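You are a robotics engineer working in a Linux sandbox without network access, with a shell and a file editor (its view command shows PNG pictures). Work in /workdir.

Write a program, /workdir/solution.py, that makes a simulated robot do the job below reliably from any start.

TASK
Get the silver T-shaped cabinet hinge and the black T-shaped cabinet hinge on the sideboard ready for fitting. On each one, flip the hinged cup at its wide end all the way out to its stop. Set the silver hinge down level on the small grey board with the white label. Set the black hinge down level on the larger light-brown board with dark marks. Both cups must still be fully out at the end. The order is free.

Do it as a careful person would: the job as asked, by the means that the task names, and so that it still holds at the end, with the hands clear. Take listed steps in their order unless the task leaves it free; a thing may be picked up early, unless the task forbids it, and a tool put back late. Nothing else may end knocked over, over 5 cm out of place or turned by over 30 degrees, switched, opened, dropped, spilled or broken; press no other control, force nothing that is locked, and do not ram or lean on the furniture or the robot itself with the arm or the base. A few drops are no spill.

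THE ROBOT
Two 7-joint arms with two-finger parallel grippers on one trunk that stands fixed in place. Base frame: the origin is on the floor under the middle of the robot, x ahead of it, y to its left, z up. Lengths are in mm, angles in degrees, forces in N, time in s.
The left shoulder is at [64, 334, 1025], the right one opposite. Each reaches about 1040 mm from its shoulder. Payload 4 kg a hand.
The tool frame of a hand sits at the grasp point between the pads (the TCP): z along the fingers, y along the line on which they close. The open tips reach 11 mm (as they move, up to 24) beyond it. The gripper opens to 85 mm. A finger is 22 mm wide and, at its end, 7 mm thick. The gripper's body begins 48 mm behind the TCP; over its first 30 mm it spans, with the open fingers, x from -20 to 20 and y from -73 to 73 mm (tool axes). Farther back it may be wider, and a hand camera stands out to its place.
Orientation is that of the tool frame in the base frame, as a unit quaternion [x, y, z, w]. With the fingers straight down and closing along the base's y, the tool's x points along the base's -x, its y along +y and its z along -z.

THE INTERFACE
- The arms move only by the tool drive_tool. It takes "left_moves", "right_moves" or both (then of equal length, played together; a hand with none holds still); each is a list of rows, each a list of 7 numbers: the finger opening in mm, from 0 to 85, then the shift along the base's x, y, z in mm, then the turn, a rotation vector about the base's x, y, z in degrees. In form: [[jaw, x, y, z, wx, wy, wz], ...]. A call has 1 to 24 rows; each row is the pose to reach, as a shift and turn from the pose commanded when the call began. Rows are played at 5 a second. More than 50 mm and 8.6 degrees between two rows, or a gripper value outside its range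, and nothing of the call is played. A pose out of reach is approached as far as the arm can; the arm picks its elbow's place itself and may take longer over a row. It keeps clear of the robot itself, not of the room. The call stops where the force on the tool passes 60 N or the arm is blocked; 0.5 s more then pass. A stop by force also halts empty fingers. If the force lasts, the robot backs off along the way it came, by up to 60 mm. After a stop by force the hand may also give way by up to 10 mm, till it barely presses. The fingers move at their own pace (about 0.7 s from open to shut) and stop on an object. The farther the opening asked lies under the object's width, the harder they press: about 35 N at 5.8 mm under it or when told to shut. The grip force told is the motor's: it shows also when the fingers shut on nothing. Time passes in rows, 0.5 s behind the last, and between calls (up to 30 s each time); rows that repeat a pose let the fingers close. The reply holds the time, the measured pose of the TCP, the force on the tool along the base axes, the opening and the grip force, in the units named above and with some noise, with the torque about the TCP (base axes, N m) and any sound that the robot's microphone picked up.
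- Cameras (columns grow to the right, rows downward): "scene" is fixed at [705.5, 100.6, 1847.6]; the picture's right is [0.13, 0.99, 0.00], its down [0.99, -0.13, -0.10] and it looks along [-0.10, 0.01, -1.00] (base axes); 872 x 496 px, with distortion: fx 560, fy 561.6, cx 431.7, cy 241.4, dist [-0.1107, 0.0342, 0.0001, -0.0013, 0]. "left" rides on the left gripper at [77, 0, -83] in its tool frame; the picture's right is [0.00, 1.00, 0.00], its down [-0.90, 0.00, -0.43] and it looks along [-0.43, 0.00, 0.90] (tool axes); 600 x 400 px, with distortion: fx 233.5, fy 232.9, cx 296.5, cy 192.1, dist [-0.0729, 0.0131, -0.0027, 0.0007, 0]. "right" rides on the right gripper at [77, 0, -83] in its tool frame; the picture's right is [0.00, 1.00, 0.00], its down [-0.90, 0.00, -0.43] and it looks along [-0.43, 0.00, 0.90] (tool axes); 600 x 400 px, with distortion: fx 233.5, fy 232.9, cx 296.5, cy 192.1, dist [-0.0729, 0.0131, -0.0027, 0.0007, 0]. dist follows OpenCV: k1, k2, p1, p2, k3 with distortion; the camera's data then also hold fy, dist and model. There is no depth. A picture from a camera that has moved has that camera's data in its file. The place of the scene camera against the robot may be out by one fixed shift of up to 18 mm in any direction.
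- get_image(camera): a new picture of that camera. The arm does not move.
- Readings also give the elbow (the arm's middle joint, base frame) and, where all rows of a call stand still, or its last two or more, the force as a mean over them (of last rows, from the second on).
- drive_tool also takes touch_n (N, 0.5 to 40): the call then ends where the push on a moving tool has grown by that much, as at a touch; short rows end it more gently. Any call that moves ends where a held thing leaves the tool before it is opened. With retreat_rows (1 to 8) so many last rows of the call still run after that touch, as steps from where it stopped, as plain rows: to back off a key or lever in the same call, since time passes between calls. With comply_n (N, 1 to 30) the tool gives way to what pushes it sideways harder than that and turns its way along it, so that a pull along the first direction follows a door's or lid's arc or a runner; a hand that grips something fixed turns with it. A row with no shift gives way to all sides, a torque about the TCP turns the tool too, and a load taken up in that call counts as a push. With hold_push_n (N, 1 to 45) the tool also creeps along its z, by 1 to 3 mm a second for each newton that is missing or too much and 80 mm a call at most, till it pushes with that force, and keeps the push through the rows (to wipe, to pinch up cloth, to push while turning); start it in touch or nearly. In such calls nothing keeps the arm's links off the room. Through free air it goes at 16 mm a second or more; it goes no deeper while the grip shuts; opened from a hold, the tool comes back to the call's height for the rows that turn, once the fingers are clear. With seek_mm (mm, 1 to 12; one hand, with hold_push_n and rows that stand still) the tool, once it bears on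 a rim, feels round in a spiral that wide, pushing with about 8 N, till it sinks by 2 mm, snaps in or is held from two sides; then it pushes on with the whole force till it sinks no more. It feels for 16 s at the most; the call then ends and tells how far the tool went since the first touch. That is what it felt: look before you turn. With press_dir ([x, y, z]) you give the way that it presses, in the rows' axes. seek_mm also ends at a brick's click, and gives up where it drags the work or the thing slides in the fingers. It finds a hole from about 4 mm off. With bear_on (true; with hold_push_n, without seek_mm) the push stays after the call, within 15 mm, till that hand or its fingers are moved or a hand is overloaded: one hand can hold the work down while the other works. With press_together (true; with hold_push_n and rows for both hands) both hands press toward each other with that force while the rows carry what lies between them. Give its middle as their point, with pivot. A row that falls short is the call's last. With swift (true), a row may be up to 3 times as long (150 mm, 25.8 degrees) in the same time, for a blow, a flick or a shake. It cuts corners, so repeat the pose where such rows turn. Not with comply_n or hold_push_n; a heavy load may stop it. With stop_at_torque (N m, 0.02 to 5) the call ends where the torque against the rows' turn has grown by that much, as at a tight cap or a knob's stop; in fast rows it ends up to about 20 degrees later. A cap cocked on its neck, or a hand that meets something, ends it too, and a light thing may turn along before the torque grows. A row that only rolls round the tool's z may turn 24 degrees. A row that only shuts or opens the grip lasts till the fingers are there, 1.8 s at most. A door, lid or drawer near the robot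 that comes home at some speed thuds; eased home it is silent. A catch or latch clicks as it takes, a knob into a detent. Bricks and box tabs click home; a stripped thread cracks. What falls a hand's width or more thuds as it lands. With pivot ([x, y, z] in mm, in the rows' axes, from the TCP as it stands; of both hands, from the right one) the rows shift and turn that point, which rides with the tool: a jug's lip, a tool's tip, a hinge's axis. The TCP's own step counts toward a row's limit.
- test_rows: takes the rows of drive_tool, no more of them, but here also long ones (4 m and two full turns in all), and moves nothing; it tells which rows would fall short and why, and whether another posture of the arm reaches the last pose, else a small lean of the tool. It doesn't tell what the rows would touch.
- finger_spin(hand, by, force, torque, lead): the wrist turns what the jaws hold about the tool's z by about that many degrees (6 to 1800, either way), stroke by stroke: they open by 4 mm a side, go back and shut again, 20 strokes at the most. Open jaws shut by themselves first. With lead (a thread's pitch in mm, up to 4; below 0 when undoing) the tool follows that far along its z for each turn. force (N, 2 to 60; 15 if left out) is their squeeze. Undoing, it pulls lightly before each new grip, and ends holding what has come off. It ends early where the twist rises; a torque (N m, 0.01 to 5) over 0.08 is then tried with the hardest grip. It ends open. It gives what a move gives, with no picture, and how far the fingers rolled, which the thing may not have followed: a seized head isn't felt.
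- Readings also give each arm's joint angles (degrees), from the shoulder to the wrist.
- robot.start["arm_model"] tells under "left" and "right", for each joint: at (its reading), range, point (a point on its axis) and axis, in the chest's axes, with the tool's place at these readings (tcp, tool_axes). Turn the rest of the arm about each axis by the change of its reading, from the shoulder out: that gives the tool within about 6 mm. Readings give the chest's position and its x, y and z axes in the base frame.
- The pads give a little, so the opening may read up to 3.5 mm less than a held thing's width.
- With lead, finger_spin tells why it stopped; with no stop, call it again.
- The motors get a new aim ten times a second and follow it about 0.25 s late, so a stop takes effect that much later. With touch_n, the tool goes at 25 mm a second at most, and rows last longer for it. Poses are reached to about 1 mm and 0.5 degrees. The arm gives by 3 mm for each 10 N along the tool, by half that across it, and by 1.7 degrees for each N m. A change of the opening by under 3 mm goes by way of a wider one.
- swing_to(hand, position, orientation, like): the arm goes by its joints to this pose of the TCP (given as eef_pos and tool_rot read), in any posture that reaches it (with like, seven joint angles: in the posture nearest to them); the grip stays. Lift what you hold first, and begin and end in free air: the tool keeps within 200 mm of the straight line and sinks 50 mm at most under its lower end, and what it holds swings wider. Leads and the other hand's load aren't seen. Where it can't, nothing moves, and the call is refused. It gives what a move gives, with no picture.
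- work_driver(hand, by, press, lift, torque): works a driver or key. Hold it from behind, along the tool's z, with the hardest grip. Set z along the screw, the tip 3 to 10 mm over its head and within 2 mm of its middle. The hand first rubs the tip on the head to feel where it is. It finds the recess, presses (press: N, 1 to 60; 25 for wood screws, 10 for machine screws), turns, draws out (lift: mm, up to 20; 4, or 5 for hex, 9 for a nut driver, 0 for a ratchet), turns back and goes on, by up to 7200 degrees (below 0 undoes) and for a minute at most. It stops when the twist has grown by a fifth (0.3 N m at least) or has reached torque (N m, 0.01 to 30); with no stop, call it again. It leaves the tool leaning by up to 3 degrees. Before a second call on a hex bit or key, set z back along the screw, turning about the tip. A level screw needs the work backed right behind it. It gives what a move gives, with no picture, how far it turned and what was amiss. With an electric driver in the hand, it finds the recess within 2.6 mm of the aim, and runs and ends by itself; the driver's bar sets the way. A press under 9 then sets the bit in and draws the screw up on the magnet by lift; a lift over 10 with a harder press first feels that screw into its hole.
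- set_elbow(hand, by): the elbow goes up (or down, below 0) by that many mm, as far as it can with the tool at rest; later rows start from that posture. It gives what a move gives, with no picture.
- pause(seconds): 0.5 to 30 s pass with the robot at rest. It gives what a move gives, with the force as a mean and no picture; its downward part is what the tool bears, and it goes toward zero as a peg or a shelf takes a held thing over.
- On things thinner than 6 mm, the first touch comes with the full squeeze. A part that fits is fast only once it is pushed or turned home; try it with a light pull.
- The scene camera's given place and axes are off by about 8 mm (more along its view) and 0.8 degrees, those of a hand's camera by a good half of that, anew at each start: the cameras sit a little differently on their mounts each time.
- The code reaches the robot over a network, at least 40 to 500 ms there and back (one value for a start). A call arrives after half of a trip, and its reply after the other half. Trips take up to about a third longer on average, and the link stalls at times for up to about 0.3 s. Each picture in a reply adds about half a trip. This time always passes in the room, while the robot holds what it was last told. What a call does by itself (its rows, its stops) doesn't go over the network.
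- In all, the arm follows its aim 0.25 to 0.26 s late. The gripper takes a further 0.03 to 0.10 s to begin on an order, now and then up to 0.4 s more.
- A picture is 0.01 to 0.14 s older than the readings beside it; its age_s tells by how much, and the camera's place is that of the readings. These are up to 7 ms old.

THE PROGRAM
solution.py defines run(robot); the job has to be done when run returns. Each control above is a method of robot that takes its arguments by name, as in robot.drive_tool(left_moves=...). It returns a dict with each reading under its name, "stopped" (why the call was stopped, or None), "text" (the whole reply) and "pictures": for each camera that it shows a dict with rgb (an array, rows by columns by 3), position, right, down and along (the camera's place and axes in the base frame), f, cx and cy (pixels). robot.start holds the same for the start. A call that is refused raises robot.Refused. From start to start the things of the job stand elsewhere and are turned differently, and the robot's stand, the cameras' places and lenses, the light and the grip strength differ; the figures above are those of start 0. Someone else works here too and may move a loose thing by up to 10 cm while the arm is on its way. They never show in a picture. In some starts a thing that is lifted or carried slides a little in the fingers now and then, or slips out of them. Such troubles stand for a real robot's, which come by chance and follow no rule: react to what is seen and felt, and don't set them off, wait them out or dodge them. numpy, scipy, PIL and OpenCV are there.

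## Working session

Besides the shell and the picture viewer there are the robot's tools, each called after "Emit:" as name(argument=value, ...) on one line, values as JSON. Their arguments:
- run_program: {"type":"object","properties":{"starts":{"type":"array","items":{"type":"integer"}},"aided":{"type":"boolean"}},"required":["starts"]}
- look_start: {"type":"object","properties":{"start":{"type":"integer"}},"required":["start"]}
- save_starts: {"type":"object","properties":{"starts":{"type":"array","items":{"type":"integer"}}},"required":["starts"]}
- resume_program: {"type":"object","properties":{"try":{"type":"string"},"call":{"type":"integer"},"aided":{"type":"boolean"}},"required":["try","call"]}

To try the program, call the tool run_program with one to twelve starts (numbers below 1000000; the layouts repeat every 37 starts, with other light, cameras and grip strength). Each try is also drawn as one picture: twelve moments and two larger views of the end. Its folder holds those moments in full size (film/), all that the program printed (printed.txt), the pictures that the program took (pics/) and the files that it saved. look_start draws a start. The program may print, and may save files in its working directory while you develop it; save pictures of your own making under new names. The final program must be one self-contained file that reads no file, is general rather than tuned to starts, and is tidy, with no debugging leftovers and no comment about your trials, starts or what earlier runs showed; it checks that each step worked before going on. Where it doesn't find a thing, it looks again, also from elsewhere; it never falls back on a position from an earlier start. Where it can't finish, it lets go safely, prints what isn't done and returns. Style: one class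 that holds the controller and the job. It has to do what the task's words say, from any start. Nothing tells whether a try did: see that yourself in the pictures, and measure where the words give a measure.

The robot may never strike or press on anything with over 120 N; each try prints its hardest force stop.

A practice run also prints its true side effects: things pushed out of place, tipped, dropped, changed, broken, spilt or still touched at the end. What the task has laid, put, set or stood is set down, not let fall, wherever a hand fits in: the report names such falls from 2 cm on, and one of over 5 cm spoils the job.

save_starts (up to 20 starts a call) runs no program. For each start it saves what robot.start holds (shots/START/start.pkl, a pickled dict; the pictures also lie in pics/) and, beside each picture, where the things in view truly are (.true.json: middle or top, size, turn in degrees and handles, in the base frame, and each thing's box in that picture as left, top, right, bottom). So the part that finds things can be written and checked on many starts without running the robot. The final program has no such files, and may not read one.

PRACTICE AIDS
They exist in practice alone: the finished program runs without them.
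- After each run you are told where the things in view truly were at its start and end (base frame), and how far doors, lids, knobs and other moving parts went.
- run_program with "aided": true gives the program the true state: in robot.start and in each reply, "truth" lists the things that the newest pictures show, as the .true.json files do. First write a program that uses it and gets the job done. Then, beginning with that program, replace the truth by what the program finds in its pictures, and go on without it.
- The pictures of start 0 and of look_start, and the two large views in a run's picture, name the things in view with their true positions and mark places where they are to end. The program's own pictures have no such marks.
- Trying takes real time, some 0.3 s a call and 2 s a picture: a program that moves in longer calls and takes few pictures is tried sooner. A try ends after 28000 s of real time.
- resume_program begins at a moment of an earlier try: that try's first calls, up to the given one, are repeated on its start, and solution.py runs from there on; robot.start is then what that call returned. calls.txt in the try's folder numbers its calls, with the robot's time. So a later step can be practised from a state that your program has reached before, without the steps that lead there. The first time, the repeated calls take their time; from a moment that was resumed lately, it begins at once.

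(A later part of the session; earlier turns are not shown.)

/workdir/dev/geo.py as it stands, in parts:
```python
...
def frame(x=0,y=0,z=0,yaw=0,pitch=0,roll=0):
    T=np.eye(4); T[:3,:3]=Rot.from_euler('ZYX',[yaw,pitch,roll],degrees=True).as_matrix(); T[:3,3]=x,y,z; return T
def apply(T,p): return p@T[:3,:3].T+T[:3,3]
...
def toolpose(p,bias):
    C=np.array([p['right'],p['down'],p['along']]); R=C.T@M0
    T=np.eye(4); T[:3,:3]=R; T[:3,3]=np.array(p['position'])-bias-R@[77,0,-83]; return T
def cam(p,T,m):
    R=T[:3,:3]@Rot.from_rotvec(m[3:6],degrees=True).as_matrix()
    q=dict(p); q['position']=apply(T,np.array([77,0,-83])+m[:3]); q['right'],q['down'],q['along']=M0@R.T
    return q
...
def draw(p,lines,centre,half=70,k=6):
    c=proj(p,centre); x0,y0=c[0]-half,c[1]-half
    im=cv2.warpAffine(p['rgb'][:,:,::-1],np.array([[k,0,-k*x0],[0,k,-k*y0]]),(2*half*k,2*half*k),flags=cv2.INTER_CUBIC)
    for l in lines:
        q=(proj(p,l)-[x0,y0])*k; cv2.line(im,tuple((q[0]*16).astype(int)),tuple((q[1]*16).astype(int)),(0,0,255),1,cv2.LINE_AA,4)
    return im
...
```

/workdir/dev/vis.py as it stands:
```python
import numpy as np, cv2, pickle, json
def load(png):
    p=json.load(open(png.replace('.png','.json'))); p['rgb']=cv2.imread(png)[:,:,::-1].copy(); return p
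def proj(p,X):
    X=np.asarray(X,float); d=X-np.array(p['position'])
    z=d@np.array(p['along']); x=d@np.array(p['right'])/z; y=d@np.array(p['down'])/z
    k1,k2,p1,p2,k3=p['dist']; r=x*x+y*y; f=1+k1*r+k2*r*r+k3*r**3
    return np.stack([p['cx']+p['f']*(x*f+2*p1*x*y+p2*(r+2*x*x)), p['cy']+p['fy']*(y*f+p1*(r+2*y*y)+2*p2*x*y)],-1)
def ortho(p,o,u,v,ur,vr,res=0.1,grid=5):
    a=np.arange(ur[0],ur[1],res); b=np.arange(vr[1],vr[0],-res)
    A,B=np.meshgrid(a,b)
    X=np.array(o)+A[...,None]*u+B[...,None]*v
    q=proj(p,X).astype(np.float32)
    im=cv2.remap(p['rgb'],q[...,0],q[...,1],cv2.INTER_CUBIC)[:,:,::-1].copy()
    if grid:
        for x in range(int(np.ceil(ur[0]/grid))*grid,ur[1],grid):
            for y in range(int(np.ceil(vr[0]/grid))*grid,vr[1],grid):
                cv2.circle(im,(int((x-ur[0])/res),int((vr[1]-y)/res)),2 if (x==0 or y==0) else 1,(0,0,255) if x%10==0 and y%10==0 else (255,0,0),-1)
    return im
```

View /workdir/tmp/a.png

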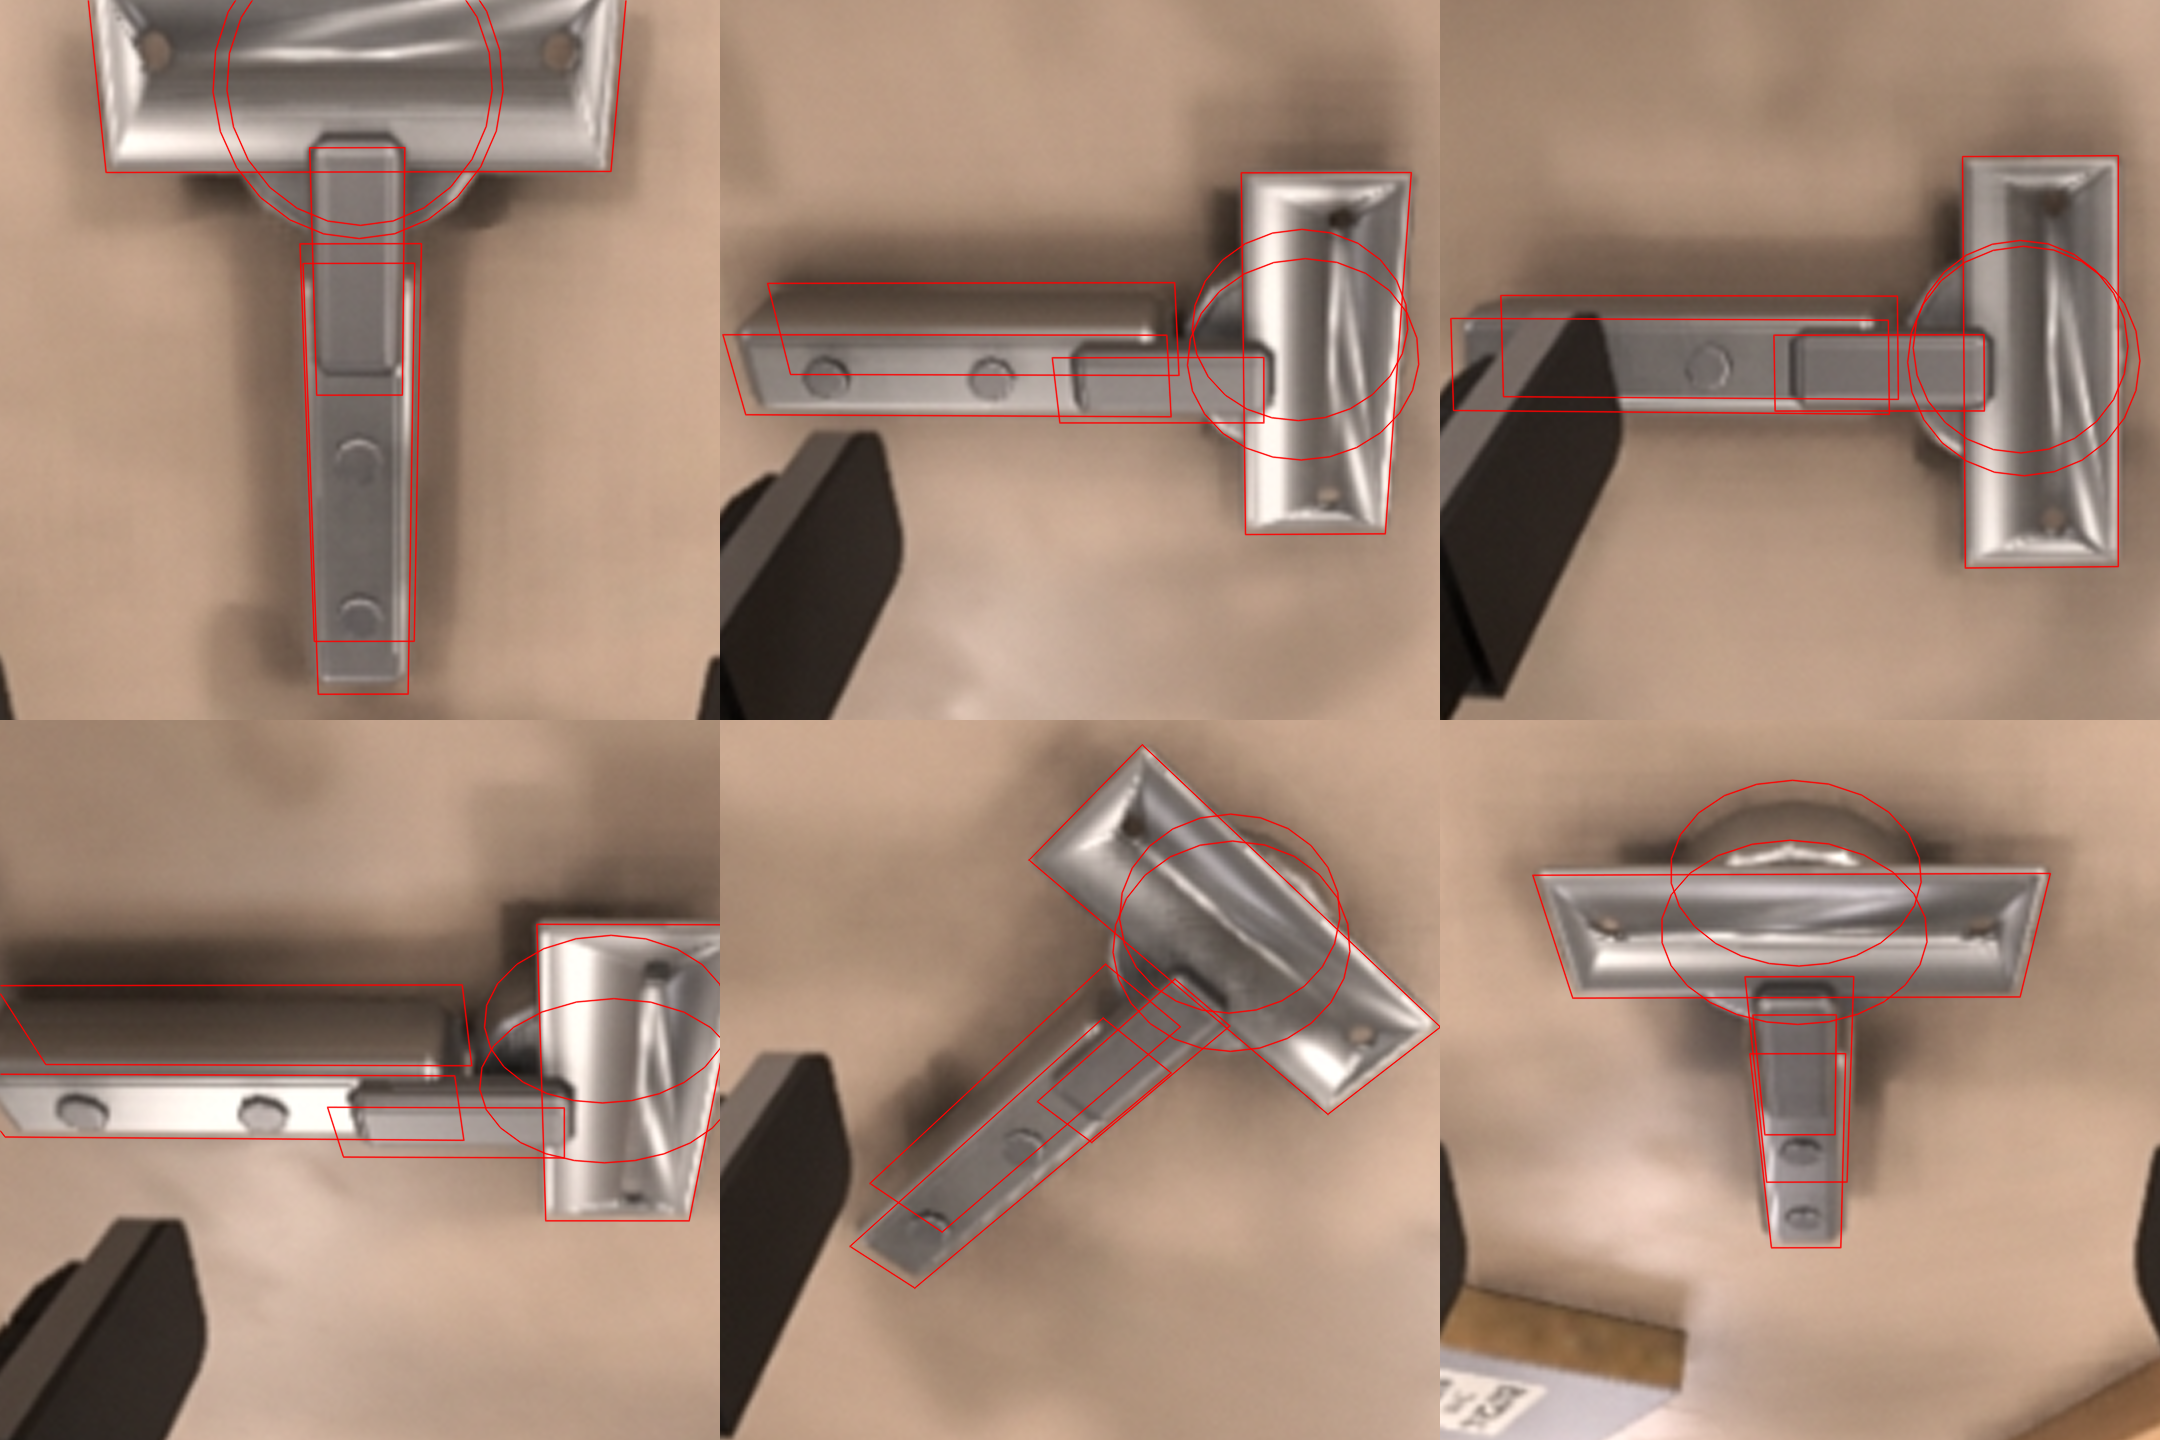

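```bash
cd /workdir; cat > dev/t2.py <<'EOF'
from geo import *
x=np.load('tmp/m0.npy'); bias=np.array([1.4,-0.9,0.3])
def lines(cup):
    def rect(a,b,w,z): return [((a,-w,z),(b,-w,z)),((b,-w,z),(b,w,z)),((b,w,z),(a,w,z)),((a,w,z),(a,-w,z))]
    C=frame(z=14,pitch=cup)@frame(z=-14)
    L=rect(-5,24,5.5,16)+rect(12,75.5,7.5,13.5)+rect(12,75.5,7.5,1)
    F=rect(-24,-.3,31,13.5)
    a=np.radians(np.arange(0,361,15)); 
    for z in (.5,11):
        c=np.c_[-9.5+16.5*np.cos(a),16.5*np.sin(a),np.full(len(a),z)]; F+=list(zip(c[:-1],c[1:]))
    return np.r_[np.array(L,float),apply(C,np.array(F,float))]
P=[load(f) for f in sorted(glob.glob('runs/007_start0/pics/*left.png'))[-5:]]
P2=[load(f) for f in sorted(glob.glob('runs/002_start0/pics/*left.png'))[1:]]
H=frame(517.6,206.6,920,-19.2); H2=frame(516.2,206.6,920,-18.65)
ims=[draw(cam(p,toolpose(p,bias),x),apply(H,lines(100)),apply(H,np.array([25,0,10.])),half=80,k=4) for p in (P[0],P[2],P[3],P[4])]
ims+=[draw(cam(p,toolpose(p,bias),x),apply(H2,lines(0)),apply(H2,np.array([25,0,10.])),half=80,k=4) for p in (P2[3],P2[8])]
cv2.imwrite('tmp/a.png',np.vstack([np.hstack(ims[:3]),np.hstack(ims[3:])]))
p=P2[2]; c=cam(p,np.eye(4),x)
def hit(uv,axis,val):
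    K=np.array([[c['f'],0,c['cx']],[0,c['fy'],c['cy']],[0,0,1]])
    n=cv2.undistortPoints(np.array([[uv]],float),K,np.array(c['dist']))[0,0]
    d=n[0]*c['right']+n[1]*c['down']+c['along']; return (c['position']+d*(val-c['position'][axis])/d[axis]).round(1)
def px(a,b): return (90+(a+.5)/4.5-.5,210+(b+.5)/4.5-.5)
for name,pts in dict(L=[(474,76),(498,77),(510,110),(527,190),(525,225),(500,280),(395,506),(308,325)],R=[(1332,83),(1305,83),(1295,115),(1279,200),(1282,235),(1305,290),(1400,512),(1475,335)]).items():
    print(name,[hit(px(*q),1,-42.5 if name=='L' else 42.5).tolist() for q in pts])
print([hit(px(*q),0,11).tolist() for q in [(428,76),(243,322),(1378,81),(1545,332),(474,76),(1332,83),(308,325),(1475,335)]])
for z in (-48,-52,-56): print([hit(px(*q),2,z).tolist() for q in [(606,648),(745,652),(877,690),(1015,653),(1152,651)]])
print([hit(px(*q),0,19.5).tolist() for q in [(305,512),(430,783),(1463,520),(1335,803),(65,635),(78,850),(1695,650),(1660,850),(217,727),(1523,735)]])
EOF
PYTHONPATH=dev python3 dev/t2.py
```

```text
Traceback (most recent call last):
  File "/workdir/dev/t2.py", line 1, in <module>
    from geo import *
  File "/workdir/dev/geo.py", line 2, in <module>
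    from vis import *
  File "/workdir/dev/vis.py", line 1, in <module>
    import numpy as np, cv2, pickle, json
ModuleNotFoundError: No module named 'cv2'
```

View /workdir/tmp/a.png

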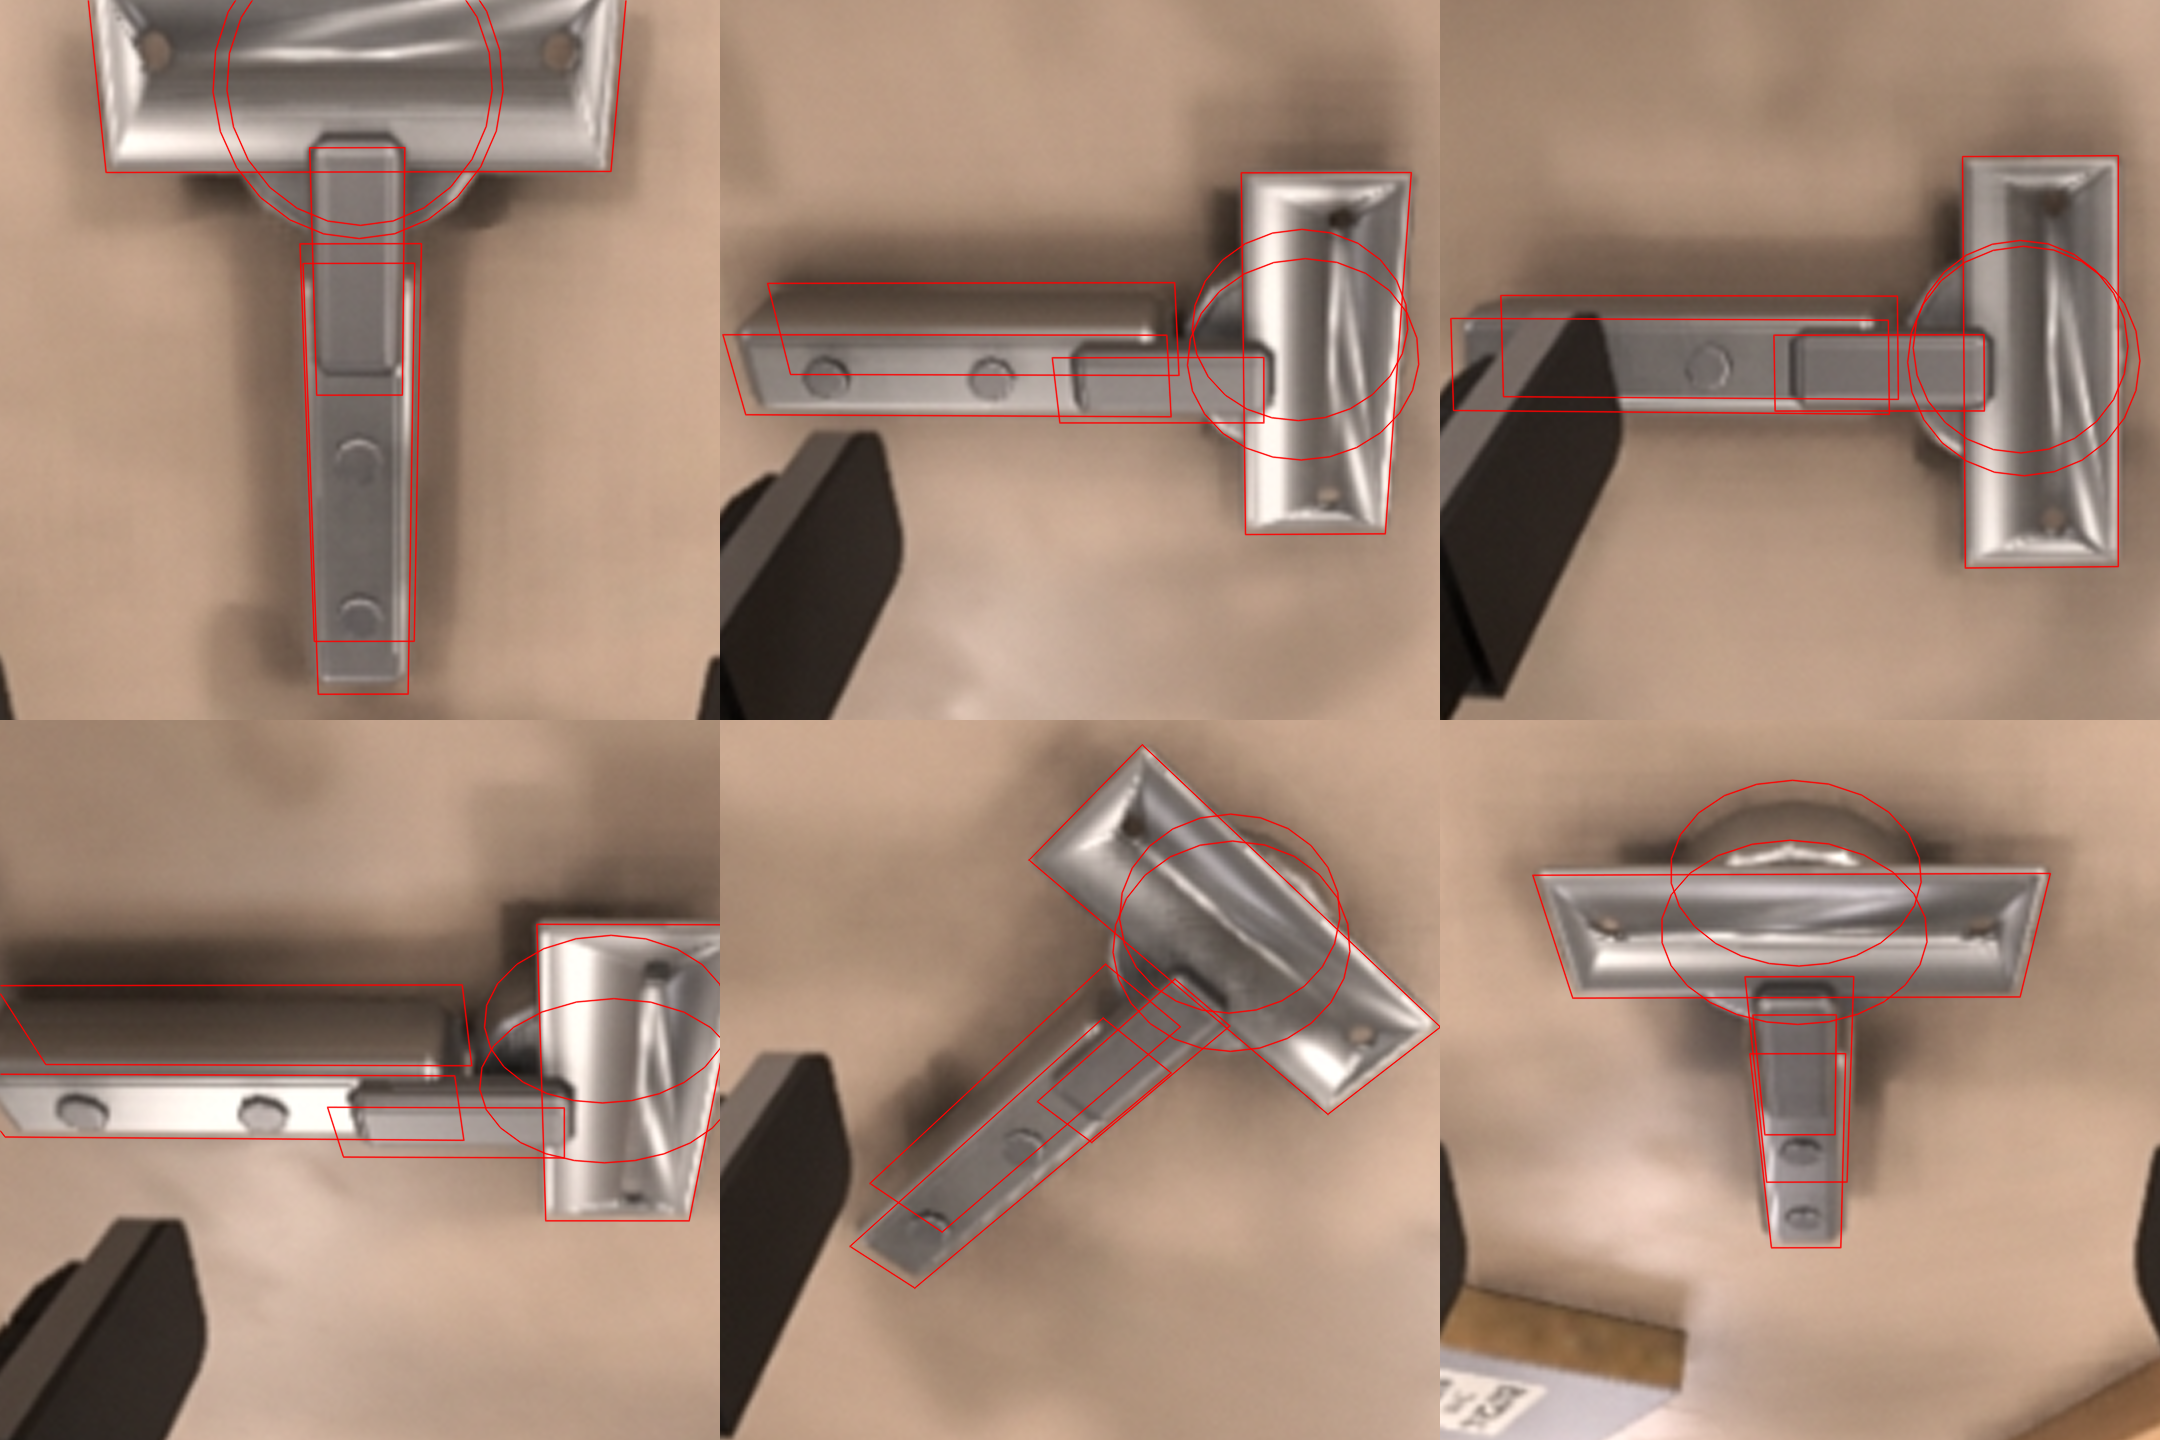

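```bash
cd /workdir; python3 dev/t2.py
```

```text
L [[13.1, -42.5, 4.6], [9.7, -42.5, 9.6], [4.7, -42.5, 10.6], [-6.3, -42.5, 10.5], [-9.4, -42.5, 8.2], [-9.8, -42.5, 0.1], [-10.4, -42.5, -26.0], [12.9, -42.5, -27.8]]
R [[13.1, 42.5, 3.8], [8.9, 42.5, 10.0], [4.0, 42.5, 11.0], [-7.6, 42.5, 10.7], [-10.4, 42.5, 8.1], [-10.5, 42.5, -0.3], [-10.4, 42.5, -26.3], [12.2, 42.5, -27.8]]
[[11.0, -48.9, 7.6], [11.0, -49.1, -26.1], [11.0, 48.9, 7.1], [11.0, 48.8, -26.6], [11.0, -44.1, 7.7], [11.0, 43.9, 6.8], [11.0, -43.9, -26.1], [11.0, 43.3, -26.7]]
[[9.4, -15.6, -48.0], [9.3, -7.7, -48.0], [5.4, -0.3, -48.0], [9.4, 7.5, -48.0], [9.4, 15.3, -48.0]]
[[16.7, -13.5, -52.0], [16.7, -6.5, -52.0], [13.2, -0.0, -52.0], [16.7, 6.9, -52.0], [16.7, 13.8, -52.0]]
[[24.1, -11.3, -56.0], [24.0, -5.3, -56.0], [21.0, 0.3, -56.0], [24.0, 6.3, -56.0], [24.0, 12.2, -56.0]]
[[19.5, -30.8, -47.0], [19.5, -18.8, -59.6], [19.5, 31.0, -47.2], [19.5, 19.8, -60.2], [19.5, -39.3, -54.2], [19.5, -32.4, -62.7], [19.5, 39.4, -54.6], [19.5, 32.7, -62.5], [19.5, -29.4, -57.8], [19.5, 29.2, -57.8]]
```

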